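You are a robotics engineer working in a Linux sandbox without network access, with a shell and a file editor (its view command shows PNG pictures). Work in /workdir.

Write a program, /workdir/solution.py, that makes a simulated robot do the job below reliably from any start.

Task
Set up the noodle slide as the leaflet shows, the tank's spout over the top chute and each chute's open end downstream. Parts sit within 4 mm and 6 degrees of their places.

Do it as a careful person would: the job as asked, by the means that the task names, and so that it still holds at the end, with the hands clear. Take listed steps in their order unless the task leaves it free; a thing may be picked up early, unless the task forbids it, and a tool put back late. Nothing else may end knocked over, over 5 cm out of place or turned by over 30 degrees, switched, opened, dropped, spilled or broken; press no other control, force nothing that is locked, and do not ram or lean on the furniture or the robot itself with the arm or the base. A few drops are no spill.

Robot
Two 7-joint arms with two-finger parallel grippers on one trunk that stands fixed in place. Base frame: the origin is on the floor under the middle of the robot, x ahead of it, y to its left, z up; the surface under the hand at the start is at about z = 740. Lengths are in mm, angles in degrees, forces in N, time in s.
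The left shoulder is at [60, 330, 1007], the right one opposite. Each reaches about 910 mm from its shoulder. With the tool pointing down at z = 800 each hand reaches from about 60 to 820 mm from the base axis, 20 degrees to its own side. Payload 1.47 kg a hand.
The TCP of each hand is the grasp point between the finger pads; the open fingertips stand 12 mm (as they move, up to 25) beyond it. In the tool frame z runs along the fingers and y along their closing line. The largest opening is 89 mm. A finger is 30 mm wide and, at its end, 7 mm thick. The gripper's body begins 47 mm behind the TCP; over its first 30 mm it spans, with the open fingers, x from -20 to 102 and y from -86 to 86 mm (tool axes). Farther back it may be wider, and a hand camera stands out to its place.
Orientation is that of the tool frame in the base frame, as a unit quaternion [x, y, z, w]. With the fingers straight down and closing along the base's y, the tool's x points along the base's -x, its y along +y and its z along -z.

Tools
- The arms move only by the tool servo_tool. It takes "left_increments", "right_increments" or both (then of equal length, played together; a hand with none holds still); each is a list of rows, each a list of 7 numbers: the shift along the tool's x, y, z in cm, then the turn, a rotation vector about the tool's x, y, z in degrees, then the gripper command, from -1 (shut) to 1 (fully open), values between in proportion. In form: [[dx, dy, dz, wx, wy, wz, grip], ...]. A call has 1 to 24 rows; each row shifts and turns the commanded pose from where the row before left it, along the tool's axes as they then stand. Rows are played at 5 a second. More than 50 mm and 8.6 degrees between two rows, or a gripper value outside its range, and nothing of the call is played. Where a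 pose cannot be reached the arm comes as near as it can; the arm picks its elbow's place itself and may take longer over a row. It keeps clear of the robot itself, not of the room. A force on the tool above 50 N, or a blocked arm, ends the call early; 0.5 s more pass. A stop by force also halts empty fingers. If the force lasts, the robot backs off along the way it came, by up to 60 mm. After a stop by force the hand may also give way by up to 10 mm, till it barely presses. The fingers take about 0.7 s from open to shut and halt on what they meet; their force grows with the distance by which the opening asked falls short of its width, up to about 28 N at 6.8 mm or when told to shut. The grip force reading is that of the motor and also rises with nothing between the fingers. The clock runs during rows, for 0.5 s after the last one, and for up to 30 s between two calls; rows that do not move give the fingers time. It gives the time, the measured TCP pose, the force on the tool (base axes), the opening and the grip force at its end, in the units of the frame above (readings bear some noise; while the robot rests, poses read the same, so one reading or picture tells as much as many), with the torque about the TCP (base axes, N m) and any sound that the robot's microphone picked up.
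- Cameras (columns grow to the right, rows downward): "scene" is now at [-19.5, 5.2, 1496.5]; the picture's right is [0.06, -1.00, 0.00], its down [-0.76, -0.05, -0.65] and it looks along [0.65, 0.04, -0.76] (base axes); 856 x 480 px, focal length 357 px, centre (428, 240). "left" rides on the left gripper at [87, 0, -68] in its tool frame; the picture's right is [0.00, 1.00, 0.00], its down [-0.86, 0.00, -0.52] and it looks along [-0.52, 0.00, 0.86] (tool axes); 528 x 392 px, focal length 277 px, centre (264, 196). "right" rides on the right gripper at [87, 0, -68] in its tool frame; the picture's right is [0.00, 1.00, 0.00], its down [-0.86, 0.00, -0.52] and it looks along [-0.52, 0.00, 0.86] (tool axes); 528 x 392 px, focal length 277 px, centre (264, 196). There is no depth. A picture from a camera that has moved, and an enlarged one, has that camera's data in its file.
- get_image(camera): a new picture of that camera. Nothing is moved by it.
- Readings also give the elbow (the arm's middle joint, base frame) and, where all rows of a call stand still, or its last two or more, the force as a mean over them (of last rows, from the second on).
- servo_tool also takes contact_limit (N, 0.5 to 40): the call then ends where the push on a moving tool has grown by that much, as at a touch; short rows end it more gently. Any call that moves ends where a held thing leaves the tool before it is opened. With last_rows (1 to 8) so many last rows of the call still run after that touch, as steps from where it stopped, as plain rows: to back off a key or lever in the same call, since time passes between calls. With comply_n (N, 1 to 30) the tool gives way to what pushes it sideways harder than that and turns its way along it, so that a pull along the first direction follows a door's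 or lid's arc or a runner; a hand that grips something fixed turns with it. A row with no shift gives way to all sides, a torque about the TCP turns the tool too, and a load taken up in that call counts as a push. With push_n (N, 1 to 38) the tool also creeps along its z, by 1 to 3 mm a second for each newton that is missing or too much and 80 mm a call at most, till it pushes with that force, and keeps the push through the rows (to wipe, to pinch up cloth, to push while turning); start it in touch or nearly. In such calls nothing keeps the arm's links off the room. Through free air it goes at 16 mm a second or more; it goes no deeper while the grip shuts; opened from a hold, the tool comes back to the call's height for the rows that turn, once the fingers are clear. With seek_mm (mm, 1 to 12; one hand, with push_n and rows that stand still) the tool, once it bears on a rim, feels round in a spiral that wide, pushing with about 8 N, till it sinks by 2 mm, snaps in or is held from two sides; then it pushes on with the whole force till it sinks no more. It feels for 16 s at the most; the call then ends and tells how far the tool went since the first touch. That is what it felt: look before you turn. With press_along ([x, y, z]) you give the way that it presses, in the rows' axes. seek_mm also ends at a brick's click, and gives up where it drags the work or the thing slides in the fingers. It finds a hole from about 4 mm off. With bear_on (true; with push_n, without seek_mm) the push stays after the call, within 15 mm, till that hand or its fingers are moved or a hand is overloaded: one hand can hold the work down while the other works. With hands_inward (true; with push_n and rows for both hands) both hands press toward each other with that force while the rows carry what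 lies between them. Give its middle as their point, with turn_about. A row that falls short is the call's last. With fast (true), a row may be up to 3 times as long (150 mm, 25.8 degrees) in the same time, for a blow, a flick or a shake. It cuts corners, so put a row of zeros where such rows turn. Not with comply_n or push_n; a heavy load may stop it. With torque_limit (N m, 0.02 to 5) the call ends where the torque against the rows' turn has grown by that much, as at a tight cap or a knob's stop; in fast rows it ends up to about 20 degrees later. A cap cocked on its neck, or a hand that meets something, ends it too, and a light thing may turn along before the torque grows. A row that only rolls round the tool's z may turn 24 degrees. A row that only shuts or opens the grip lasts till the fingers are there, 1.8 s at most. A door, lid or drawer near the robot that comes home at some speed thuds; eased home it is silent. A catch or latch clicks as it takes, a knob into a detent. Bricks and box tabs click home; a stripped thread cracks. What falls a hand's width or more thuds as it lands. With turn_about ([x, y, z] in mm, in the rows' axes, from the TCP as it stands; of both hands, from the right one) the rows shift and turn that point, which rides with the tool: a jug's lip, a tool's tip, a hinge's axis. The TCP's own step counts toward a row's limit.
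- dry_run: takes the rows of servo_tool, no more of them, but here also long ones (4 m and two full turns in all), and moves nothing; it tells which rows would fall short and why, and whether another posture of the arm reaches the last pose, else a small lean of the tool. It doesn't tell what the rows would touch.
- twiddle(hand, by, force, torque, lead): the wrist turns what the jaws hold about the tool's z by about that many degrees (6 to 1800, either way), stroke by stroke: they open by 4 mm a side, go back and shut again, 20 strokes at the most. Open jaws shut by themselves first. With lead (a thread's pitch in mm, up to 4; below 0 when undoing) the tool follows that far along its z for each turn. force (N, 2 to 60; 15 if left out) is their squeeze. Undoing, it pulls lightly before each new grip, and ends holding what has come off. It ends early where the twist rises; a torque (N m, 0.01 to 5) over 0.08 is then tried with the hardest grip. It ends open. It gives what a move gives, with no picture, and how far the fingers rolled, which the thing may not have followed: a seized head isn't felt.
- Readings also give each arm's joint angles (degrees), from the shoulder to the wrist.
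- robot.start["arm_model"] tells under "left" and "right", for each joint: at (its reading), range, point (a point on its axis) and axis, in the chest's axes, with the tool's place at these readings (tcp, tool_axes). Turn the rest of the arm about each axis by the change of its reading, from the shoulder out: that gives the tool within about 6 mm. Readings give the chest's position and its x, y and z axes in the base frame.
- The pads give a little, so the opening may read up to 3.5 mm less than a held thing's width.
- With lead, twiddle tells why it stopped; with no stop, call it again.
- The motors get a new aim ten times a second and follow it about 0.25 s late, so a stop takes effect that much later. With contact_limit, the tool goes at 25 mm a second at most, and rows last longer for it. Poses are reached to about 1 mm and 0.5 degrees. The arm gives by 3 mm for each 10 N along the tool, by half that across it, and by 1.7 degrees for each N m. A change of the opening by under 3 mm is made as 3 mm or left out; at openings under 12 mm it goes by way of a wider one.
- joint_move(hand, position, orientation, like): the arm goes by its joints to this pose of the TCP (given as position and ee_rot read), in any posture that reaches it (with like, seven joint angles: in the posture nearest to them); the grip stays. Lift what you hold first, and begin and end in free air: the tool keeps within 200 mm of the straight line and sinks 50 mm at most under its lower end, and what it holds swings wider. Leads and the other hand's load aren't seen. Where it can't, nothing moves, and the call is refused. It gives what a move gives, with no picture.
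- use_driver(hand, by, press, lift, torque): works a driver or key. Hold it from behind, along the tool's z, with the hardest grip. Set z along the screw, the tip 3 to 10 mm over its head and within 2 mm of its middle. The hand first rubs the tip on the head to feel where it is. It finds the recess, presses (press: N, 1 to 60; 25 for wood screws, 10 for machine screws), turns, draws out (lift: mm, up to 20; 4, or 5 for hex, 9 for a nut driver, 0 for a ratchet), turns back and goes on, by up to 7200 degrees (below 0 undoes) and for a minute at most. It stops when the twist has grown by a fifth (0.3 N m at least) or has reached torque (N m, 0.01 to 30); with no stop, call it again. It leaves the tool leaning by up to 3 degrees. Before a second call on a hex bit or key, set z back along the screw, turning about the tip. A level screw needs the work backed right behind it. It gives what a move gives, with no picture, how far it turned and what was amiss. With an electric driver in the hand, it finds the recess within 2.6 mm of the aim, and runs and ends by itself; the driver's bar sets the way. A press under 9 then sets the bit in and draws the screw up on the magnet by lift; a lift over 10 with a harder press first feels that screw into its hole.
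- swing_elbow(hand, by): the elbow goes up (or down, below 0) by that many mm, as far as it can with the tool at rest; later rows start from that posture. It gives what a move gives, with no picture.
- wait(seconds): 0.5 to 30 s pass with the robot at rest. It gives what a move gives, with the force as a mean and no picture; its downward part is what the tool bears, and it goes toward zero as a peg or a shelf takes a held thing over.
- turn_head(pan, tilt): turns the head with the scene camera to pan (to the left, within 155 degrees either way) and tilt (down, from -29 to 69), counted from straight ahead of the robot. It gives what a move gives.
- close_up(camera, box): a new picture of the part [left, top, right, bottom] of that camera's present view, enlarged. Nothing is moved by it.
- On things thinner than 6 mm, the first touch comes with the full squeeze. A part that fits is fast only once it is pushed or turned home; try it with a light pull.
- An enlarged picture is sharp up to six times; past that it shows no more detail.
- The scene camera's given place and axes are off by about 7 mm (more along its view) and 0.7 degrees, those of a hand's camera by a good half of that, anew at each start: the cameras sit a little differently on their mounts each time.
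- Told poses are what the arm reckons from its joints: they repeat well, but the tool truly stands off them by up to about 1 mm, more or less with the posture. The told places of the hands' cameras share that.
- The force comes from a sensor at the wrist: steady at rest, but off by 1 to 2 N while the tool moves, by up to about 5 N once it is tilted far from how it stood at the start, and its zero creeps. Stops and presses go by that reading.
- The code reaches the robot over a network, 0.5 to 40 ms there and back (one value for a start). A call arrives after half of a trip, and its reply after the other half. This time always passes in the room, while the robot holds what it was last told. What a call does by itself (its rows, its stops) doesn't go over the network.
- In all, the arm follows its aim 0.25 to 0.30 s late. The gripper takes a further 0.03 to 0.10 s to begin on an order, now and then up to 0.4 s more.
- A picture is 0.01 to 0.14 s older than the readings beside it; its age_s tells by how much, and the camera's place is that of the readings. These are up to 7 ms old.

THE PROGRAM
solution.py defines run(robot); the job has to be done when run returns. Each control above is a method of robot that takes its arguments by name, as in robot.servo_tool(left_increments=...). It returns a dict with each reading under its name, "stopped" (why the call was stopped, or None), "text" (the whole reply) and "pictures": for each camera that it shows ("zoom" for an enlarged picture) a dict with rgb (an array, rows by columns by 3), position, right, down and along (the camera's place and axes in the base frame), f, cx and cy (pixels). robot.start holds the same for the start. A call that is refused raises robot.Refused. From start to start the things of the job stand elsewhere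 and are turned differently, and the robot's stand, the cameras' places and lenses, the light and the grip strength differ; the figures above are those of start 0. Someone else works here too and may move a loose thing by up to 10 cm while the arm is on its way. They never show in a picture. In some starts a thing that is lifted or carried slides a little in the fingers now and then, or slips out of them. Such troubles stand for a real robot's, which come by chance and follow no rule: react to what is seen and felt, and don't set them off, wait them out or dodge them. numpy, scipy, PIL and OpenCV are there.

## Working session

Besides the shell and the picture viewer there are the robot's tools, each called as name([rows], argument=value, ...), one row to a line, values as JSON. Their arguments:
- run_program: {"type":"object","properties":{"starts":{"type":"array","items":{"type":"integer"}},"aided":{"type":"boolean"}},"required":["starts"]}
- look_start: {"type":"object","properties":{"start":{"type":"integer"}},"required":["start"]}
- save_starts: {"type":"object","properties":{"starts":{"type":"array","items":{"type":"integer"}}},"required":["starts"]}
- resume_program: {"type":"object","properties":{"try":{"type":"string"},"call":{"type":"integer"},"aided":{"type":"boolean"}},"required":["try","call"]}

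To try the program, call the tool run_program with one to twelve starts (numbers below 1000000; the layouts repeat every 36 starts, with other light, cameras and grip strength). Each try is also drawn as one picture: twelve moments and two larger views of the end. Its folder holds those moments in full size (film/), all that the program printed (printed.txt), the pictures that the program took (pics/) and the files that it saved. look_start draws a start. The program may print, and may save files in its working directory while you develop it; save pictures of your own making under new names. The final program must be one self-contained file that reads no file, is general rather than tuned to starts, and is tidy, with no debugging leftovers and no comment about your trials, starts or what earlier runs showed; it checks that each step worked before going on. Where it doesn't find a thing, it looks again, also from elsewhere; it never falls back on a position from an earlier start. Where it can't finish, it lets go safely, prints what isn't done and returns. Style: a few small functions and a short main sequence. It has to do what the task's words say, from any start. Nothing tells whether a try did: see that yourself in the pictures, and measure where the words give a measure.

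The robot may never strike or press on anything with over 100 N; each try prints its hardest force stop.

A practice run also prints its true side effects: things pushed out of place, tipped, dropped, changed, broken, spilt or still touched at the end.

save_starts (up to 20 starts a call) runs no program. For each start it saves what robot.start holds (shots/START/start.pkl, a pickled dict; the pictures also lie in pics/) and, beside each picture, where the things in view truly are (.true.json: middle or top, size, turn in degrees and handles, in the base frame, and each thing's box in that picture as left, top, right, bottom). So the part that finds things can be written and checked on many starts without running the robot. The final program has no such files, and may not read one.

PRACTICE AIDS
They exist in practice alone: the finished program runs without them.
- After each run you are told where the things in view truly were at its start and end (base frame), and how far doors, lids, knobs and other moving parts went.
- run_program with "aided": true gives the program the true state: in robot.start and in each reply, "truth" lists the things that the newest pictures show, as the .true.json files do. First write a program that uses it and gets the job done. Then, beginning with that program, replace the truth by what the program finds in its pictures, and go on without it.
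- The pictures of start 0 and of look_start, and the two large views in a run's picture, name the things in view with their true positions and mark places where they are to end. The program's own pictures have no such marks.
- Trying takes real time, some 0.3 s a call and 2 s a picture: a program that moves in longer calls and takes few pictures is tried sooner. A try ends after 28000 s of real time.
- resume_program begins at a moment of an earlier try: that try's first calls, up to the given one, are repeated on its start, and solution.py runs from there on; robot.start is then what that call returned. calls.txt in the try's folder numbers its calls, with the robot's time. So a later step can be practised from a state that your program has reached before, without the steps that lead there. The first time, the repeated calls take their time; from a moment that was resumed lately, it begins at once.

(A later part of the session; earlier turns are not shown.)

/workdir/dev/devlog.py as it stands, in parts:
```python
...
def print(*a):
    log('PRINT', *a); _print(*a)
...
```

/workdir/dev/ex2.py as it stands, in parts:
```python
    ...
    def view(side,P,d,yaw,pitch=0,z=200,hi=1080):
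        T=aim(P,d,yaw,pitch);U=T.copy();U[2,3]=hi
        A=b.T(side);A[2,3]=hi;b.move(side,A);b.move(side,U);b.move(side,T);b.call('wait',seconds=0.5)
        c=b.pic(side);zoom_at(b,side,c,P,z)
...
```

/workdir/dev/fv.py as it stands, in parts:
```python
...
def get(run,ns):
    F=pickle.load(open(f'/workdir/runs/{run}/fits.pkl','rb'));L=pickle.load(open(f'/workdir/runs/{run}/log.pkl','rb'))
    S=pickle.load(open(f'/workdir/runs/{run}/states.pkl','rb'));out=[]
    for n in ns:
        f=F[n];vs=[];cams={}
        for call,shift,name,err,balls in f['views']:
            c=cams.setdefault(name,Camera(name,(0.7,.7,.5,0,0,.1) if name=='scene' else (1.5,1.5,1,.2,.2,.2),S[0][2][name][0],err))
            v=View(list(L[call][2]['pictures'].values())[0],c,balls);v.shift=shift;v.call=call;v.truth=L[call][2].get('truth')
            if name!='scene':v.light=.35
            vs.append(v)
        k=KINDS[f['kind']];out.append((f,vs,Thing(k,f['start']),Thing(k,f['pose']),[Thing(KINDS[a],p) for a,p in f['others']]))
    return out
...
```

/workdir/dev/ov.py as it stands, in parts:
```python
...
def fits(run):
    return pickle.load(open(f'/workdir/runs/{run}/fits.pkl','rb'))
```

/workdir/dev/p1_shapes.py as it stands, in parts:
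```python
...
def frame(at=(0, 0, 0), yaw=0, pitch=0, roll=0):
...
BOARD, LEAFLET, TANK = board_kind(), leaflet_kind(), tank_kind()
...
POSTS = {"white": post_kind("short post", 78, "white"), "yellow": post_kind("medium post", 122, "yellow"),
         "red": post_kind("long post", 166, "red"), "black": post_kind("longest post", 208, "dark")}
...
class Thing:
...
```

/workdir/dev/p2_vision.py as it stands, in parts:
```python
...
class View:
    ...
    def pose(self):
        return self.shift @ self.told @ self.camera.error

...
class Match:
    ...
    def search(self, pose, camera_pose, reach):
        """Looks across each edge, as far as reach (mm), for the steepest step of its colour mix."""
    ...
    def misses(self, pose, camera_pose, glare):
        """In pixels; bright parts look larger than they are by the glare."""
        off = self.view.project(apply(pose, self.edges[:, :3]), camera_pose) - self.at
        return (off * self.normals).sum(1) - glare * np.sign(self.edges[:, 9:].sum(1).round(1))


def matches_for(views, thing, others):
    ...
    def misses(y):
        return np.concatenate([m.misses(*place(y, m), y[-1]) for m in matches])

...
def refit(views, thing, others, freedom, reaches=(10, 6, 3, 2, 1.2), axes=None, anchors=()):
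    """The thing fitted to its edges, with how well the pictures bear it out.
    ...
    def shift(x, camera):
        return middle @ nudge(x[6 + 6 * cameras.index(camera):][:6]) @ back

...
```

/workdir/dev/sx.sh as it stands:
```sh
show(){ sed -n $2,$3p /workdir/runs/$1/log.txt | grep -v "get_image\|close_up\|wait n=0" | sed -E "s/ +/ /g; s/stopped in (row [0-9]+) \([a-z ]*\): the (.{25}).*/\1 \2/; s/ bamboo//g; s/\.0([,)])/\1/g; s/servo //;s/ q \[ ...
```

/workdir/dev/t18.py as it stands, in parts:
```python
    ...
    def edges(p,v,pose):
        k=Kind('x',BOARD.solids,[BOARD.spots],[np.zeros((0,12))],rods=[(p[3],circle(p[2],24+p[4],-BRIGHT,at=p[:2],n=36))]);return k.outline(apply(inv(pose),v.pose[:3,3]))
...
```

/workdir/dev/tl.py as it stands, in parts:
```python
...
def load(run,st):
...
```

```bash
cd /workdir/dev; sh sx.sh 028_start63 45 75; echo ------; sh sx.sh 028_start59 365 381;  echo -----; grep -n "^MOVE" ../runs/028_start48/log.txt ../runs/028_start59/log.txt | cut -c18-160
```

```text
 c43 t=112.7 n=3 r [744.9, -278.6, 1058.4] F [0, 0.2, -0.4] w 88.7 
 c46 t=116.4 n=7 r [677.2, -498.8, 1058.7] F [0.4, 0.8, 0.3] w 88.7 
 c47 t=117.1 n=1 r [675, -500, 1056.5] F [-0.2, 0.3, 0.2] w 88.7 
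 c50 t=119.7 n=3 r [675.7, -499.9, 1150.2] F [0.2, 0.6, -0.3] w 88.7 
 c51 t=123.3 n=15 r [228.8, -677.3, 1151.9] F [0.2, 0.2, -0.6] w 88.7 
 c52 t=124.0 n=1 r [230, -680, 1150.1] F [-0.1, -0.2, 0.0] w 88.7 
 c53 t=125.3 joint n=0 r [229.6, -679.9, 1150.0] F [0, 0.2, 0.2] w 88.7 
 c54 t=129.3 n=17 l [715.8, 479.8, 1150.8] F [-0.1, 0.7, 0.3] w 88.7 
 c55 t=130.6 n=3 l [714.6, 479.2, 1056.3] F [0.4, 0.3, -0.3] w 88.7 
MOVE pail left cost 0 sink 5 [ -37. 626. -218. 7. -0. 0.] [594.7 90.4 764. ] cpu 52
 c58 t=133.4 n=1 l [714.8, 479.2, 1056.7] F [0.3, 0.2, -0.1] w 32.4 
 c59 t=137.7 n=15 l [556, -50.1, 1056.1] F [0.1, 0.1, -0.3] w 32.4 
 c60 t=140.1 n=5 l [556.2, -50.7, 858.9] F [0.3, 0.3, 0.2] w 32.4 
 FIT2 follow_thing pail sup 1.00 n66 [0.9] d [0.21 0.52 0.26 0. 0. 0. ] at [533.5 -91.6 740.5] tilt 0.0 sh [0. 0. 0.]
 c63 t=144.0 n=8 l [557.3, -51, 810.1] F [-0.2, 0, 0.6] w 32.4 {'contact_limit': 6} row 7 force on the tool changed
 T [('catch pail', (600, -66, 762), -91, 0)]
PRINT row 7 force on the tool changed
 c64 t=144.7 n=1 l [557.4, -50.9, 810.2] F [-0.2, 0, 0.4] w 32.4 
 c65 t=146.3 n=5 l [557.9, -50.6, 880.0] F [0.1, 0.1, -0.9] w 32.4 
 c68 t=149.3 n=7 l [526.3, -28.1, 1149.5] F [0.6, 0.4, -0.8] w 32.4 
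 c69 t=154.6 n=24 l [353.7, 642, 1153.4] F [0.5, 0, 0.0] w 32.4 
------
 FIT37 confirm medium post sup 0.82 n192 [0.9 0.9 0.6] d [-0.58 0.13 0.91 0.09 0.18 0. ] at [631.8 -12. 746.9] tilt 0.2 sh [-0.7 0. -0.1]
MOVE medium post right cost 23 sink 18 [ 10. 641. -147. 5. 12. 0.] [562.6 -11.1 746. ] cpu 63
 c256 t=378.8 n=1 r [631.4, -12.5, 933.3] F [-0.5, -0.6, -0.6] w 42.4 
 c257 t=379.9 n=3 r [630.9, -12.8, 1012.9] F [0.1, -0.6, -0.5] w 42.4 
 c258 t=381.9 n=6 r [689.3, -213.6, 1014.1] F [-0.4, -0.7, -0.5] w 42.4 
 c259 t=383.2 n=3 r [689.7, -213.4, 929.9] F [-0.3, -0.8, -0.6] w 42.4 
 FIT38 follow_thing medium post sup 0.57 n94 [0.8 0.9 0. ] d [-0.65 -0.27 0.18 0. 0. 0. ] at [ 690.6 -213.5 746.2] tilt 0.0 sh [0. 0. 0.]
 c262 t=387.5 n=8 r [689.7, -213.6, 859.9] F [-0.2, -0.6, -0.3] w 42.4 {'contact_limit': 6} 
 FIT39 follow_thing medium post sup 0.16 n51 [0.2 0.2 0.2] d [-1.01 -0.47 0.04 0. 0. 0. ] at [ 689.6 -214. 746.3] tilt 0.0 sh [0. 0. 0.]
PRINT the medium post is not where it was
 c265 t=390.1 n=1 r [689.7, -214.3, 859.6] F [-0.1, -0.5, -0.4] w 42.4 
 c266 t=391.7 n=5 r [689.9, -214.4, 929.1] F [-0.2, -0.9, -0.6] w 42.4 
-----
48/log.txt:46:MOVE pail right cost 3 sink 5 [  13.  501. -218.    2.   -0.    0.] [449.4   2.5 764. ] cpu 50
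48/log.txt:71:MOVE pail right cost 4 sink 5 [   9.  580. -218.  -24.   -0.    0.] [449.4   2.5 764. ] cpu 52
48/log.txt:131:MOVE strainer right cost 3 sink 26 [  -4.  502. -220.    4.   -0.    0.] [449.3   2.8 783. ] cpu 53
48/log.txt:180:MOVE cup right cost 0 sink 5 [  14.  368. -217.    1.   -0.    0.] [545.1  60.4 764. ] cpu 55
48/log.txt:224:MOVE cup left cost 5 sink 5 [ -49.  611. -217.    4.   -0.    0.] [618.9  66.3 764. ] cpu 57
48/log.txt:287:MOVE short post right cost 4 sink 18 [  17.  635. -197.   -2.   12.    0.] [677.8   6.8 746. ] cpu 60
48/log.txt:341:MOVE short post right cost 16 sink 18 [  21.  555. -197.   24.   -0.    0.] [538.3  -4.4 746. ] cpu 62
48/log.txt:391:MOVE longest post right cost 14 sink 18 [ -1. 711. -62.   1.  25.   0.] [408.8 109.6 746. ] cpu 64
48/log.txt:449:MOVE medium post right cost 21 sink 18 [  -3.  661. -148.   63.   25.    0.] [693.6 123.4 746. ] cpu 66
48/log.txt:501:MOVE medium post right cost 8 sink 18 [   2.  662. -148.   -2.   25.    0.] [699.2  53.6 746. ] cpu 68
48/log.txt:548:MOVE long post right cost 25 sink 18 [   3.  716. -104.   57.   25.    0.] [498.5 116.8 746. ] cpu 69
48/log.txt:606:MOVE long post right cost 10 sink 18 [   7.  722. -104.   -7.   25.    0.] [638. 128. 746.] cpu 71
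48/log.txt:658:MOVE long chute left cost 2 sink 10.0 [  -4.  501. -220.    4.   -0.    0.] [607.9   1.1 824. ] cpu 72
48/log.txt:709:MOVE long chute left cost 4 sink 10.0 [ -31.  637. -132.   35.   -1.   -2.] [607.9   1.1 824. ] cpu 74
48/log.txt:847:MOVE short chute left cost 22 sink 10.0 [  24.  577. -220.  -47.   12.    0.] [696.6  89.1 868. ] cpu 131
48/log.txt:906:MOVE long chute left cost 71 sink 0 [   7.  493. -221.  -15.   12.    0.] [ 510. -240.  740.] cpu 147
48/log.txt:964:MOVE long chute right cost 22 sink 10.0 [  11.  458. -220.   79.   12.   -1.] [567.9 122.5 912. ] cpu 149
48/log.txt:1020:MOVE tank left cost 18 sink 10.0 [  -9.  631. -207.   98.  -15.    0.] [407.9 110.1 954. ] cpu 150
48/log.txt:1082:MOVE lid right cost 17 sink 7 [  -7.  374. -227.    7.   -0.    0.] [ 408.5  110.4 1017. ] cpu 152
59/log.txt:45:MOVE pail left cost 4 sink 5 [ -41.  663. -218.   71.   -0.    0.] [535.7 242.3 764. ] cpu 51
59/log.txt:91:MOVE strainer right cost 16 sink 26 [  11.  521. -220.    4.   12.    0.] [535.5 242.1 783. ] cpu 52
59/log.txt:146:MOVE cup left cost 5 sink 5 [ -49.  637. -217.    4.   -0.    0.] [584.1 141.5 764. ] cpu 54
59/log.txt:204:MOVE cup right cost 1 sink 5 [   8.  417. -217.    7.   -0.    0.] [582.9  67.5 764. ] cpu 55
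59/log.txt:251:MOVE short post left cost 7 sink 18 [ -21.  726. -197.    6.   12.    0.] [518.   14.6 746. ] cpu 59
59/log.txt:310:MOVE medium post right cost 23 sink 18 [   6.  631. -147.   69.   12.    0.] [632.6 -12.3 746. ] cpu 61
59/log.txt:367:MOVE medium post right cost 23 sink 18 [  10.  641. -147.    5.   12.    0.] [562.6 -11.1 746. ] cpu 63
59/log.txt:392:MOVE medium post right cost 37 sink 18 [  10.  639. -147.   35.   25.    0.] [562.6 -11.1 746. ] cpu 65
59/log.txt:453:MOVE long post right cost 37 sink 18 [  15.  712. -103.   45.   12.    0.] [642.5  42.6 746. ] cpu 67
59/log.txt:513:MOVE long post right cost 51 sink 18 [  12.  697. -104.  -72.   25.    0.] [644.8 182.6 746. ] cpu 69
59/log.txt:564:MOVE longest post right cost 44 sink 0 [  7. 685. -61. -22.  12.   0.] [ 470. -120.  740.] cpu 72
59/log.txt:619:MOVE longest post left cost 10 sink 18 [-48. 608. -67.   3.   0.   0.] [646.2 272.5 746. ] cpu 73
59/log.txt:679:MOVE short post right cost 146 sink 18 [  16.  858. -207.   29.   70.    0.] [520.3 154.6 746. ] cpu 76
59/log.txt:732:MOVE long chute left cost 6 sink 10.0 [  13.  674. -220.  -15.   -0.    0.] [518.8  84.3 824. ] cpu 77
59/log.txt:784:MOVE short chute left cost 55 sink 0 [  26.  694. -220.   21.   12.    0.] [ 510. -240.  740.] cpu 81
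59/log.txt:834:MOVE short chute right cost 6 sink 10.0 [  11.  458. -220.   79.   -0.   -1.] [597.2 -11.8 868. ] cpu 84
59/log.txt:882:MOVE long chute left cost 39 sink 10.0 [   3.  625. -217.   -5.   -0.    0.] [643.5 112.3 912. ] cpu 86
59/log.txt:942:MOVE tank left cost 5 sink 10.0 [  13.  409. -207.  -59.   -0.    0.] [646.1 272.8 954. ] cpu 88
59/log.txt:996:MOVE lid right cost 54 sink 0 [ -10.  464. -227.   -5.   -0.    0.] [ 510. -160.  740.] cpu 90
59/log.txt:1040:MOVE lid left cost 24 sink 7 [ -47.  665. -227.    2.    1.    1.] [ 646.8  272.9 1017. ] cpu 91
```

```bash
cd /workdir/dev; sh sx.sh 028_start48 658 847
```

```text
MOVE long chute left cost 2 sink 10.0 [ -4. 501. -220. 4. -0. 0.] [607.9 1.1 824. ] cpu 72
 c439 t=552.9 n=5 r [626.6, 118.4, 1148.7] F [-0.4, -0.7, -0.2] w 41.5 
 c440 t=558.3 n=24 r [482.9, -593.4, 1147.1] F [0, -0.8, -0.9] w 41.5 
 c441 t=561.8 n=11 r [230.8, -680.8, 1148.6] F [-1, -0.6, -0.5] w 41.5 
 c442 t=563.1 joint n=0 r [230.3, -680.2, 1150.2] F [-0.5, -0.3, -0.5] w 41.5 
 c443 t=564.1 n=1 l [229.3, 679.7, 1151.2] F [0.6, 0, -0.4] w 63.9 
 c444 t=567.8 n=16 l [559.8, 294.5, 1150.3] F [0.6, -0.4, 0.0] w 63.9 
 c445 t=570.1 n=8 l [558.4, 293.3, 857.2] F [0.6, 0, 0.2] w 63.9 
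 FIT70 follow_thing long chute sup 0.98 n66 [1.] d [ 0.79 0.38 0.26 0. 0. -0.04] at [560.1 294.9 740.5] tilt 0.0 sh [0. 0. 0.]
 c448 t=574.5 n=8 l [560.3, 294.6, 786.9] F [0.6, 0.1, 0.3] w 63.9 {'contact_limit': 6} 
 FIT71 follow_thing long chute sup 0.96 n46 [0.9] d [ 0.43 0.07 -0.39 0. 0. 0. ] at [560.5 294.9 740.1] tilt 0.0 sh [0. 0. 0.]
 c451 t=577.3 n=1 l [560.5, 294.7, 787.4] F [0.4, 0, 0.1] w 43.7 
 c452 t=578.6 n=4 l [560.1, 295.3, 819.1] F [0.2, -0.1, -1.1] w 43.7 
 T [('long chute', (560, 295, 798), 180, 0)]
 FIT72 measure_load long chute sup 0.86 n125 [0.9] d [ 1.6 0.29 0.22 -0.6 0.2 0.04] at [558.7 295.8 772. ] tilt 0.6 sh [-0.9 0.2 0.1]
 FIT73 measure_load long chute sup 0.90 n126 [0.9] d [2.05 0.29 0.17 9.34 0.22 0.03] at [558.3 295.8 771.9] tilt 0.7 sh [-0.9 0.2 0.1]
 c456 t=581.5 n=5 l [560.7, 295.2, 993.0] F [0.8, 0.5, -1.1] w 43.7 
 T [('long chute', (560, 295, 972), -180, 0)]
 c457 t=584.6 n=9 l [611, 2.3, 993.2] F [0.3, 0.2, -0.8] w 43.7 
 T [('long chute', (611, 2, 972), -176, 0)]
 c458 t=586.5 n=3 l [609.6, 0.3, 892.1] F [0.4, 0.1, -0.7] w 43.7 
 T [('long chute', (609, 0, 871), -175, 1)]
 T [('long chute', (609, 0, 872), -175, 1)]
 FIT74 measure_load long chute sup 0.86 n106 [0.9] d [ 0.35 -0.87 0.14 1.42 -0.15 -0.2 ] at [607.4 -0.8 845.1] tilt 1.7 sh [ 0.3 0.4 -0.2]
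 c462 t=589.0 n=2 l [609.8, 0.8, 886.9] F [0.5, 0.2, -0.3] w 43.7 
 T [('long chute', (609, 1, 866), -175, 1)]
 FIT75 measure_load long chute sup 0.85 n104 [0.9] d [-0.23 -0.6 0.16 1.3 0.16 -0.16] at [607.9 0.2 839.9] tilt 1.4 sh [ 0.1 0.4 -0.3]
 c466 t=591.4 n=2 l [609.9, 0.5, 887.7] F [0.1, 0.1, -0.7] w 43.7 
 T [('long chute', (609, 1, 867), -175, 2)]
 c467 t=594.0 n=11 l [610.8, -0.2, 875.6] F [0.7, 0.1, 0.4] w 43.7 {'contact_limit': 5} row 10 force on the tool changed
 T [('long chute', (609, 0, 855), -175, 4), ('short post', (536, -5, 790), 10, 2)]
 c468 t=595.0 n=1 l [609.9, -0.1, 875.5] F [0.5, 0.1, 0.1] w 64.5 
 T [('long chute', (611, 3, 855), -176, 4), ('short post', (538, -5, 790), 10, 0), ('short post', (679, 6, 790), 116, 2)]
 c469 t=596.5 n=5 l [609.5, 0.1, 945.1] F [0.5, 0.4, -0.2] w 64.5 
 FIT76 confirm long chute sup 0.80 n172 [1.] d [-1.2 1.47 4.96 -2.29 1.3 0.01] at [606.1 1.5 829. ] tilt 2.6 sh [ 0.2 0.4 -0.6]
MOVE long chute left cost 4 sink 10.0 [ -31. 637. -132. 35. -1. -2.] [607.9 1.1 824. ] cpu 74
 c473 t=598.8 n=1 l [609.6, 0, 945.4] F [0.5, 0.4, -0.2] w 64.5 
 c474 t=599.7 n=1 l [608, 3.3, 945.7] F [0.6, 0, 0.2] w 64.5 
 FIT77 follow_thing long chute sup 0.94 n65 [1.] d [-10.42 -1.26 0.17 -0. 0. -0.33] at [595.6 0.2 829.2] tilt 2.6 sh [0. 0. 0.]
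 c477 t=604.2 n=8 l [596.1, 3, 875.3] F [0.5, 0.1, -0.1] w 64.5 {'contact_limit': 6} 
 FIT78 follow_thing long chute sup 0.70 n47 [0.9] d [ 0.61 0.17 -0.88 0. 0. -0.43] at [596.2 0.4 828.3] tilt 2.6 sh [0. 0. 0.]
 c480 t=607.2 n=1 l [596.1, 2.1, 876.1] F [0.5, 0.1, -0.1] w 43.7 
 T [('long chute', (612, 3, 855), -176, 4), ('short post', (538, -4, 790), 10, 0), ('short post', (679, 6, 790), 115, 2)]
 c481 t=608.6 n=4 l [595.7, 1.7, 907.9] F [0.2, 0.2, -0.8] w 43.7 
 T [('long chute', (611, 3, 887), -176, 4), ('short post', (538, -5, 790), 10, 0), ('short post', (677, 6, 790), 115, 0)]
 FIT79 measure_load long chute sup 0.75 n109 [0.9] d [ 1.77 -0.65 -0.29 0.29 -2.06 0.57] at [592.3 0.1 859.9] tilt 4.3 sh [ 0.3 0.3 -0.9]
 c485 t=615.5 n=1 l [595.9, 2.1, 926.6] F [0.4, 0.1, -1.1] w 43.7 
 T [('long chute', (612, 3, 906), -176, 4)]
 c486 t=616.3 n=1 l [609, 0.7, 928.5] F [0.6, 0.2, -0.7] w 43.7 
 T [('long chute', (626, 3, 909), -176, 2)]
 c487 t=617.8 n=1 l [608, -0.1, 895.3] F [0.8, 0, -0.8] w 43.7 
 T [('long chute', (625, 2, 876), -175, 1)]
 FIT80 measure_load long chute sup 0.75 n102 [0.8] d [ 0.28 -0.37 -0.49 0.3 0.05 -0.11] at [607. 0.1 847.8] tilt 0.5 sh [ 0. 0.3 -0.3]
 c491 t=626.2 n=2 l [609.3, 0.7, 886.0] F [0.6, 0.5, -0.7] w 43.7 
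 T [('long chute', (626, 3, 866), -176, 2)]
 c492 t=627.2 n=2 l [609, 0.9, 888.0] F [0.3, 0.4, -1.1] w 43.7 
 T [('long chute', (626, 3, 868), -175, 2)]
 FIT81 measure_load long chute sup 0.75 n102 [0.9] d [-3.95 -0.15 -0.12 0.31 -0.25 -0.02] at [611.5 1.3 840.8] tilt 0.4 sh [ 0. 0.3 -0.2]
 c496 t=635.6 n=2 l [605, 0.8, 887.1] F [0.6, 0, -0.7] w 43.7 
 T [('long chute', (622, 3, 867), -175, 2)]
 c497 t=636.6 n=2 l [605.5, 0, 886.6] F [0.6, 0.1, -0.5] w 43.7 
 T [('long chute', (623, 2, 867), -175, 2)]
 c498 t=637.5 n=2 l [605.7, -0.2, 887.4] F [0.5, 0.2, -0.6] w 43.7 
 T [('long chute', (623, 2, 868), -175, 2)]
 c499 t=638.5 n=2 l [605.8, 1, 887.3] F [0.5, 0.1, -0.7] w 43.7 
 T [('long chute', (623, 3, 868), -175, 2)]
 T [('long chute', (622, 3, 868), -175, 2)]
 FIT82 measure_load long chute sup 0.74 n102 [0.7] d [-4.17 -0.54 0.15 -0.17 0.2 -0.05] at [612.2 2.5 840.5] tilt 0.5 sh [ 0.2 0.3 -0.2]
 c503 t=647.0 n=2 l [601, 0, 886.9] F [0.7, 0.1, -1.0] w 43.7 
 T [('long chute', (618, 2, 867), -175, 2)]
 c504 t=648.0 n=2 l [600.9, 0.2, 886.7] F [0.4, 0.1, -0.7] w 43.7 
 FIT83 measure_load long chute sup 0.71 n97 [0.8] d [-2.14 -0.46 -0.14 0.45 0.03 -0.17] at [609.6 1.1 840.1] tilt 0.5 sh [-0.1 0.5 -0.3]
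 c508 t=656.0 n=2 l [600, -0.2, 886.1] F [0.4, -0.1, -0.5] w 43.7 
 T [('long chute', (617, 2, 867), -175, 2)]
 c509 t=657.0 n=2 l [599.5, -0, 887.1] F [0.8, 0.1, -0.4] w 43.7 
 c510 t=657.9 n=2 l [598.8, -0.7, 886.6] F [0.7, 0.3, -0.3] w 43.7 
 T [('long chute', (616, 1, 867), -175, 2)]
 c511 t=658.9 n=2 l [600.5, -0.2, 886.6] F [0.6, 0.1, -0.5] w 43.7 
 T [('long chute', (617, 2, 867), -175, 2)]
 c512 t=661.0 n=11 l [599.4, -0.7, 879.7] F [0.1, 0, 0.9] w 43.7 {'contact_limit': 5} row 8 force on the tool changed
 T [('long chute', (616, 1, 860), -175, 2)]
 c513 t=661.7 n=1 l [598.7, -0.2, 886.1] F [0.4, 0.2, -0.7] w 43.7 
 T [('long chute', (616, 2, 866), -175, 2)]
 FIT84 measure_load long chute sup 0.70 n97 [0.8] d [-0.2 -0.18 -0.28 0.51 -0.02 -0.13] at [607.5 0.3 839.5] tilt 0.6 sh [-0.1 0.4 -0.3]
 c517 t=670.1 n=2 l [599.5, -0.6, 886.7] F [0.6, 0.2, -0.7] w 43.7 
 T [('long chute', (616, 2, 867), -175, 3)]
 c518 t=671.0 n=2 l [599.4, 0.7, 886.6] F [0.6, 0, -1.0] w 43.7 
 T [('long chute', (616, 3, 867), -175, 2)]
 c519 t=672.0 n=2 l [599.4, -0.4, 887.5] F [0.6, 0.3, -0.9] w 43.7 
 T [('long chute', (616, 2, 868), -175, 2)]
 c520 t=674.1 n=11 l [599.9, -1.2, 879.8] F [0.4, 0.1, 0.2] w 43.7 {'contact_limit': 5} row 8 force on the tool changed
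 T [('long chute', (617, 1, 860), -175, 2), ('short post', (538, -4, 790), 10, 0), ('short post', (678, 6, 790), 115, 1)]
 c521 t=674.8 n=1 l [599, -0.6, 886.8] F [0.9, 0.2, -0.8] w 43.7 
 T [('long chute', (616, 2, 867), -175, 2), ('short post', (677, 6, 790), 115, 0)]
 FIT85 measure_load long chute sup 0.71 n97 [0.8] d [-0.37 -0.37 -0.35 0.38 -0.01 -0.16] at [608. 0.5 839.9] tilt 0.3 sh [-0.1 0.4 -0.4]
 c525 t=683.0 n=2 l [599.2, -0.7, 886.9] F [0.9, 0.3, -0.5] w 43.7 
 c526 t=683.9 n=2 l [599.3, 0.4, 886.4] F [0.8, 0.1, -0.7] w 43.7 
 T [('long chute', (616, 3, 867), -175, 3)]
 c527 t=684.9 n=2 l [599.2, -0.5, 887.0] F [0.7, 0.2, -0.7] w 43.7 
 T [('long chute', (616, 2, 867), -175, 3)]
 c528 t=686.8 n=10 l [599.1, -1.1, 879.9] F [0.5, 0.5, 0.7] w 43.7 {'contact_limit': 5} row 7 force on the tool changed
 T [('long chute', (616, 1, 860), -175, 3), ('short post', (538, -5, 790), 10, 0)]
 c529 t=687.5 n=1 l [598.2, -0.6, 886.8] F [0.3, 0.1, -0.4] w 43.7 
 T [('long chute', (615, 2, 867), -175, 3)]
 FIT86 measure_load long chute sup 0.71 n97 [0.8] d [-0.02 -0.09 -0.28 -0.37 0.03 -0.14] at [607.1 1. 840. ] tilt 0.6 sh [-0.1 0. -0.4]
 c533 t=695.7 n=2 l [599.6, 0.3, 886.7] F [0.5, 0.2, -0.6] w 43.7 
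 T [('long chute', (616, 2, 867), -176, 2)]
 c534 t=696.7 n=2 l [599.5, -0.9, 886.2] F [0.6, 0.2, -0.5] w 43.7 
 T [('long chute', (616, 1, 866), -175, 2)]
 c535 t=697.6 n=2 l [598.7, 0.3, 887.1] F [0.6, 0.2, -0.8] w 43.7 
 T [('long chute', (615, 2, 867), -176, 2)]
 c536 t=698.6 n=2 l [599.6, -0.4, 886.4] F [0.8, -0.1, -0.6] w 43.7 
 T [('long chute', (616, 2, 867), -175, 3)]
 c537 t=700.5 n=10 l [599.4, -0.1, 879.6] F [0.4, -0.1, 0.8] w 43.7 {'contact_limit': 5} row 7 force on the tool changed
 T [('long chute', (616, 2, 860), -176, 2), ('short post', (538, -5, 790), 10, 1)]
 c538 t=701.3 n=1 l [598.9, 0.2, 886.5] F [0.4, 0, -0.8] w 43.7 
 T [('long chute', (616, 2, 867), -176, 2), ('short post', (538, -5, 790), 10, 0)]
 FIT87 measure_load long chute sup 0.72 n97 [0.8] d [ 0.31 -0.11 -0.46 0.14 -0.03 -0.17] at [607.7 1.2 839.8] tilt 0.3 sh [ 0. 0.3 -0.2]
 FIT88 measure_load long chute sup 0.79 n99 [0.8] d [-5.36 -0.2 0.3 -7.92 -0.18 -0.31] at [613.4 0.2 840.6] tilt 2.2 sh [ 0. 0. -0.2]
 c542 t=710.4 n=2 l [593.6, -0.9, 886.3] F [0.7, 0.4, -0.7] w 43.7 
 T [('long chute', (610, 2, 867), -175, 4)]
 FIT89 measure_load long chute sup 0.81 n95 [0.8] d [-0.75 -0.55 -0.78 -1.1 0.11 0.03] at [608.4 2.5 840. ] tilt 1.4 sh [-0.1 0.1 -0.3]
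 c546 t=712.9 n=2 l [593.5, -0.9, 886.0] F [0.6, 0.3, -0.9] w 43.7 
 T [('long chute', (610, 2, 866), -175, 3)]
 c547 t=713.9 n=2 l [592.5, -0.6, 886.6] F [0.7, 0.2, -0.8] w 43.7 
 T [('long chute', (609, 2, 867), -175, 3)]
 c548 t=714.8 n=2 l [592.8, -0.8, 886.2] F [0.7, 0.6, -1.2] w 43.7 
 T [('long chute', (609, 2, 866), -176, 3)]
 c549 t=715.8 n=2 l [593.2, -0.9, 886.7] F [0.7, 0.3, -0.9] w 43.7 
 T [('long chute', (610, 1, 867), -175, 3)]
 c550 t=718.8 n=11 l [592.4, -1.7, 870.6] F [0.2, 0, 0.2] w 43.7 {'contact_limit': 5} row 11 force on the tool changed
 T [('long chute', (609, 1, 851), -176, 3), ('short post', (538, -4, 790), 10, 0), ('short post', (678, 6, 790), 115, 1)]
 c551 t=719.7 n=1 l [592.3, -1.7, 870.6] F [0.4, 0.3, -0.3] w 64.5 
 T [('long chute', (608, 2, 850), -176, 0), ('short post', (677, 6, 790), 115, 0)]
 c552 t=721.3 n=5 l [591.3, -0.9, 940.6] F [0.1, 0.2, -0.5] w 64.5 
 FIT90 confirm long chute sup 0.92 n142 [1.] d [-0.79 0.42 0.05 -1.75 -0.36 -0.23] at [607.2 0.7 824.1] tilt 1.8 sh [ 0.3 0.3 -0.4]
MOVE short chute left cost 22 sink 10.0 [ 24. 577. -220. -47. 12. 0.] [696.6 89.1 868. ] cpu 131
```

```bash
cd /workdir/dev; python3 fv.py 028_start48:75,77,80,86,89
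```

```text
(no output)
```

View /workdir/pics/m.png

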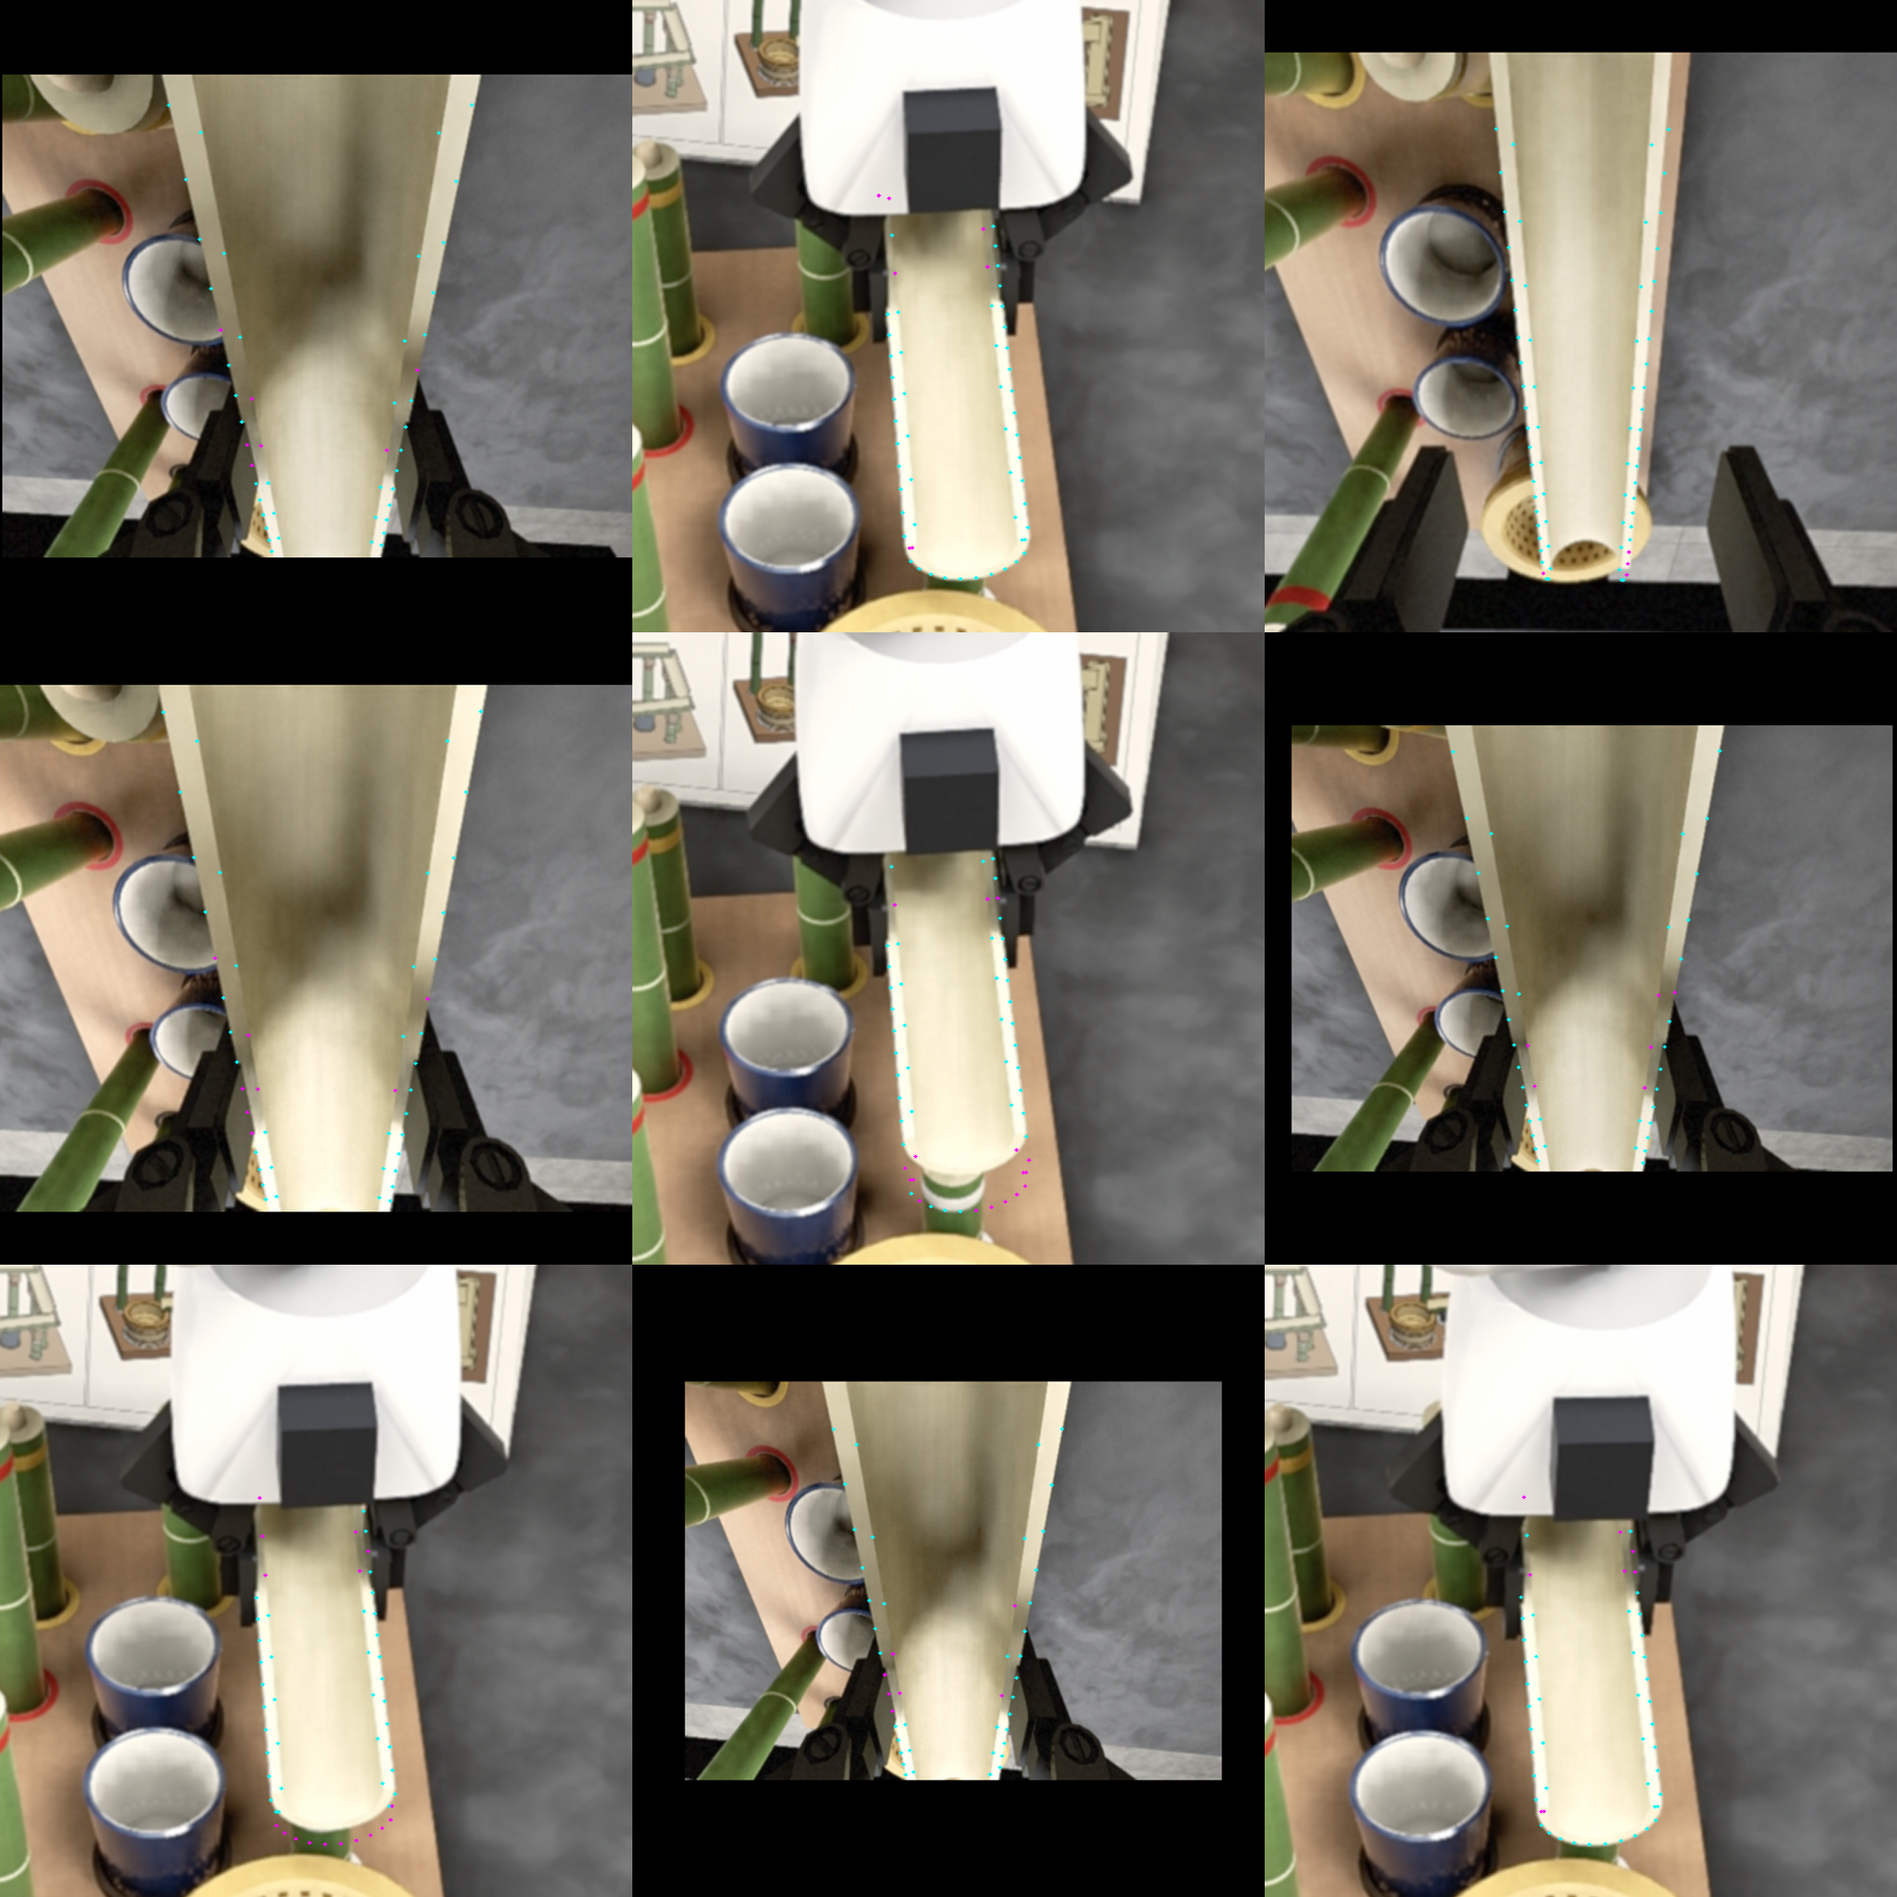

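```bash
cd /workdir/dev; cat > t48.py <<'E'
"all lengthwise local fits of logged chute views, with truth"
from fv import *
import os
runs=[r for r in sorted(os.listdir('/workdir/runs')) if r[:3] in('019','022','028','016') and os.path.exists(f'/workdir/runs/{r}/fits.pkl')][int(sys.argv[1])::2]
out=[]
for run in runs:
    F=pickle.load(open(f'/workdir/runs/{run}/fits.pkl','rb'));first={}
    for i,f in enumerate(F):
        if f['kind'] in('long chute','short chute') and f['who'] in('measure_load','follow_thing','confirm'):first.setdefault(f['call'],i)
    for f,vs,t0,t,oth in get(run,list(first.values())):
        trs=[x for v in vs for x in (v.truth or []) if x['name']==f['kind'].replace(' ',' bamboo ')]
        if not trs:continue
        tr=min(trs,key=lambda x:norm(np.array(x['centre'])-t.middle))
        if norm(np.array(tr['centre'])-t.middle)>40:continue
        an=[] if f['who']=='follow_thing' else [o for o in oth if o.kind is BOARD or (o.kind in POSTS.values() and norm(o.middle-t.middle)<160 and 743<o.pose[2,3]<750)]
        fr,a=f['args'];res=[]
        for s in [0]+list(range(-56,57,8)):
            r=refit(vs,Thing(t.kind,t0.pose@frame((s,0,0))),oth,fr,*a,anchors=an[:1])
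            ms=matches_for(vs,r,oth);cf=cn=0
            for m in ms:
                P=r.shift@m.view.pose if m.view is vs[0] else m.view.pose
                m.search(r.pose,P,1.2);ok=m.found&(abs(m.misses(r.pose,P,0))<.6+.6*m.scale);c=abs(m.edges[:,3])<.5;cf+=(ok&c).sum();cn+=c.sum()
            res.append((s,(r.middle-tr['centre'])@r.pose[:3,0],r.likeness,r.support,r.in_sight,cf,cn))
        out.append((run,f['call'],f['who'],f['kind'],np.array(res)))
    pickle.dump(out,open(f'along{sys.argv[1]}.pkl','wb'))
print('done',len(out))
E
(timeout 570 python3 t48.py 0 > o1.txt 2>&1 &) ; timeout 570 python3 t48.py 1 > o2.txt 2>&1; sleep 5; cat o1.txt o2.txt
```

```text
done 220
done 235
```

```bash
cd /workdir/dev; cat > t49.py <<'E'
import pickle,numpy as np
np.set_printoptions(precision=2,suppress=True,linewidth=170)
D=pickle.load(open('along0.pkl','rb'))+pickle.load(open('along1.pkl','rb'))
def v0(s,R):
    if s[2]>.8:return s
    b=R[R[:,2].argmax()];return b if b[2]>max(s[2]+.15,.75) else s
def mk(trig,margin,least,w=1):
    def f(s,R):
        if s[2]>trig:return s
        sc=lambda r:r[...,4]*(r[...,3]-w*(1-r[...,3]))
        b=R[sc(R).argmax()];return b if b[2]>max(s[2]+margin,least) and b[3]*b[4]>s[3]*s[4] else s
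    return f
def mk2(trig,margin,least):
    def f(s,R):
        if s[2]>trig:return s
        b=R[R[:,2].argmax()];return b if b[2]>max(s[2]+margin,least) and b[3]*b[4]>s[3]*s[4] else s
    return f
rules={'none':lambda s,R:s,'v0':v0}
for t in(.8,.85,.9,1):
    for m in(.04,.07,.1):rules[f'cnt t{t} m{m}']=mk(t,m,.7);rules[f'lik t{t} m{m}']=mk2(t,m,.7)
for who in('measure_load','follow_thing','confirm'):
    X=[d for d in D if d[2]==who];print(who,len(X),'triggered',[(t,sum(d[4][0,2]<=t for d in X)) for t in(.8,.85,.9)])
    for n,f in rules.items():
        broke=sum(abs(d[4][0,1])<4 and abs(f(d[4][0],d[4][1:])[1])>=5 for d in X)
        bad=[(abs(f(s,d[4][1:])[1])<4) for d in X for s in d[4][1:] if 5<abs(s[1])<35]
        print('  %-16s broke %d  mended %.2f of %d'%(n,broke,np.mean(bad),len(bad)))
E
python3 t49.py
```

```text
measure_load 259 triggered [(0.8, np.int64(68)), (0.85, np.int64(134)), (0.9, np.int64(206))]
  none             broke 0  mended 0.00 of 1914
  v0               broke 0  mended 0.81 of 1914
  cnt t0.8 m0.04   broke 0  mended 0.93 of 1914
  lik t0.8 m0.04   broke 0  mended 0.93 of 1914
  cnt t0.8 m0.07   broke 0  mended 0.93 of 1914
  lik t0.8 m0.07   broke 0  mended 0.93 of 1914
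  cnt t0.8 m0.1    broke 0  mended 0.91 of 1914
  lik t0.8 m0.1    broke 0  mended 0.92 of 1914
  cnt t0.85 m0.04  broke 0  mended 0.94 of 1914
  lik t0.85 m0.04  broke 0  mended 0.94 of 1914
  cnt t0.85 m0.07  broke 0  mended 0.93 of 1914
  lik t0.85 m0.07  broke 0  mended 0.93 of 1914
  cnt t0.85 m0.1   broke 0  mended 0.92 of 1914
  lik t0.85 m0.1   broke 0  mended 0.92 of 1914
  cnt t0.9 m0.04   broke 0  mended 0.94 of 1914
  lik t0.9 m0.04   broke 0  mended 0.94 of 1914
  cnt t0.9 m0.07   broke 0  mended 0.93 of 1914
  lik t0.9 m0.07   broke 0  mended 0.93 of 1914
  cnt t0.9 m0.1    broke 0  mended 0.92 of 1914
  lik t0.9 m0.1    broke 0  mended 0.92 of 1914
  cnt t1 m0.04     broke 0  mended 0.94 of 1914
  lik t1 m0.04     broke 0  mended 0.94 of 1914
  cnt t1 m0.07     broke 0  mended 0.93 of 1914
  lik t1 m0.07     broke 0  mended 0.93 of 1914
  cnt t1 m0.1      broke 0  mended 0.92 of 1914
  lik t1 m0.1      broke 0  mended 0.92 of 1914
follow_thing 168 triggered [(0.8, np.int64(4)), (0.85, np.int64(7)), (0.9, np.int64(11))]
  none             broke 0  mended 0.00 of 1229
  v0               broke 0  mended 0.28 of 1229
  cnt t0.8 m0.04   broke 0  mended 0.30 of 1229
  lik t0.8 m0.04   broke 0  mended 0.29 of 1229
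  cnt t0.8 m0.07   broke 0  mended 0.29 of 1229
  lik t0.8 m0.07   broke 0  mended 0.29 of 1229
  cnt t0.8 m0.1    broke 0  mended 0.29 of 1229
  lik t0.8 m0.1    broke 0  mended 0.28 of 1229
  cnt t0.85 m0.04  broke 0  mended 0.36 of 1229
  lik t0.85 m0.04  broke 1  mended 0.35 of 1229
  cnt t0.85 m0.07  broke 0  mended 0.36 of 1229
  lik t0.85 m0.07  broke 0  mended 0.35 of 1229
  cnt t0.85 m0.1   broke 0  mended 0.35 of 1229
  lik t0.85 m0.1   broke 0  mended 0.34 of 1229
  cnt t0.9 m0.04   broke 0  mended 0.43 of 1229
  lik t0.9 m0.04   broke 1  mended 0.41 of 1229
  cnt t0.9 m0.07   broke 0  mended 0.42 of 1229
  lik t0.9 m0.07   broke 0  mended 0.39 of 1229
  cnt t0.9 m0.1    broke 0  mended 0.38 of 1229
  lik t0.9 m0.1    broke 0  mended 0.37 of 1229
  cnt t1 m0.04     broke 3  mended 0.56 of 1229
  lik t1 m0.04     broke 4  mended 0.55 of 1229
  cnt t1 m0.07     broke 0  mended 0.44 of 1229
  lik t1 m0.07     broke 0  mended 0.42 of 1229
  cnt t1 m0.1      broke 0  mended 0.38 of 1229
  lik t1 m0.1      broke 0  mended 0.37 of 1229
confirm 28 triggered [(0.8, np.int64(0)), (0.85, np.int64(5)), (0.9, np.int64(11))]
  none             broke 0  mended 0.00 of 213
  v0               broke 0  mended 0.80 of 213
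  cnt t0.8 m0.04   broke 0  mended 0.92 of 213
  lik t0.8 m0.04   broke 0  mended 0.92 of 213
  cnt t0.8 m0.07   broke 0  mended 0.90 of 213
  lik t0.8 m0.07   broke 0  mended 0.90 of 213
  cnt t0.8 m0.1    broke 0  mended 0.88 of 213
  lik t0.8 m0.1    broke 0  mended 0.87 of 213
  cnt t0.85 m0.04  broke 0  mended 0.99 of 213
  lik t0.85 m0.04  broke 0  mended 0.98 of 213
  cnt t0.85 m0.07  broke 0  mended 0.96 of 213
  lik t0.85 m0.07  broke 0  mended 0.96 of 213
  cnt t0.85 m0.1   broke 0  mended 0.93 of 213
  lik t0.85 m0.1   broke 0  mended 0.93 of 213
  cnt t0.9 m0.04   broke 0  mended 1.00 of 213
  lik t0.9 m0.04   broke 0  mended 0.99 of 213
  cnt t0.9 m0.07   broke 0  mended 0.97 of 213
  lik t0.9 m0.07   broke 0  mended 0.97 of 213
  cnt t0.9 m0.1    broke 0  mended 0.93 of 213
  lik t0.9 m0.1    broke 0  mended 0.94 of 213
  cnt t1 m0.04     broke 0  mended 1.00 of 213
  lik t1 m0.04     broke 0  mended 0.99 of 213
  cnt t1 m0.07     broke 0  mended 0.97 of 213
  lik t1 m0.07     broke 0  mended 0.97 of 213
  cnt t1 m0.1      broke 0  mended 0.93 of 213
  lik t1 m0.1      broke 0  mended 0.94 of 213
```

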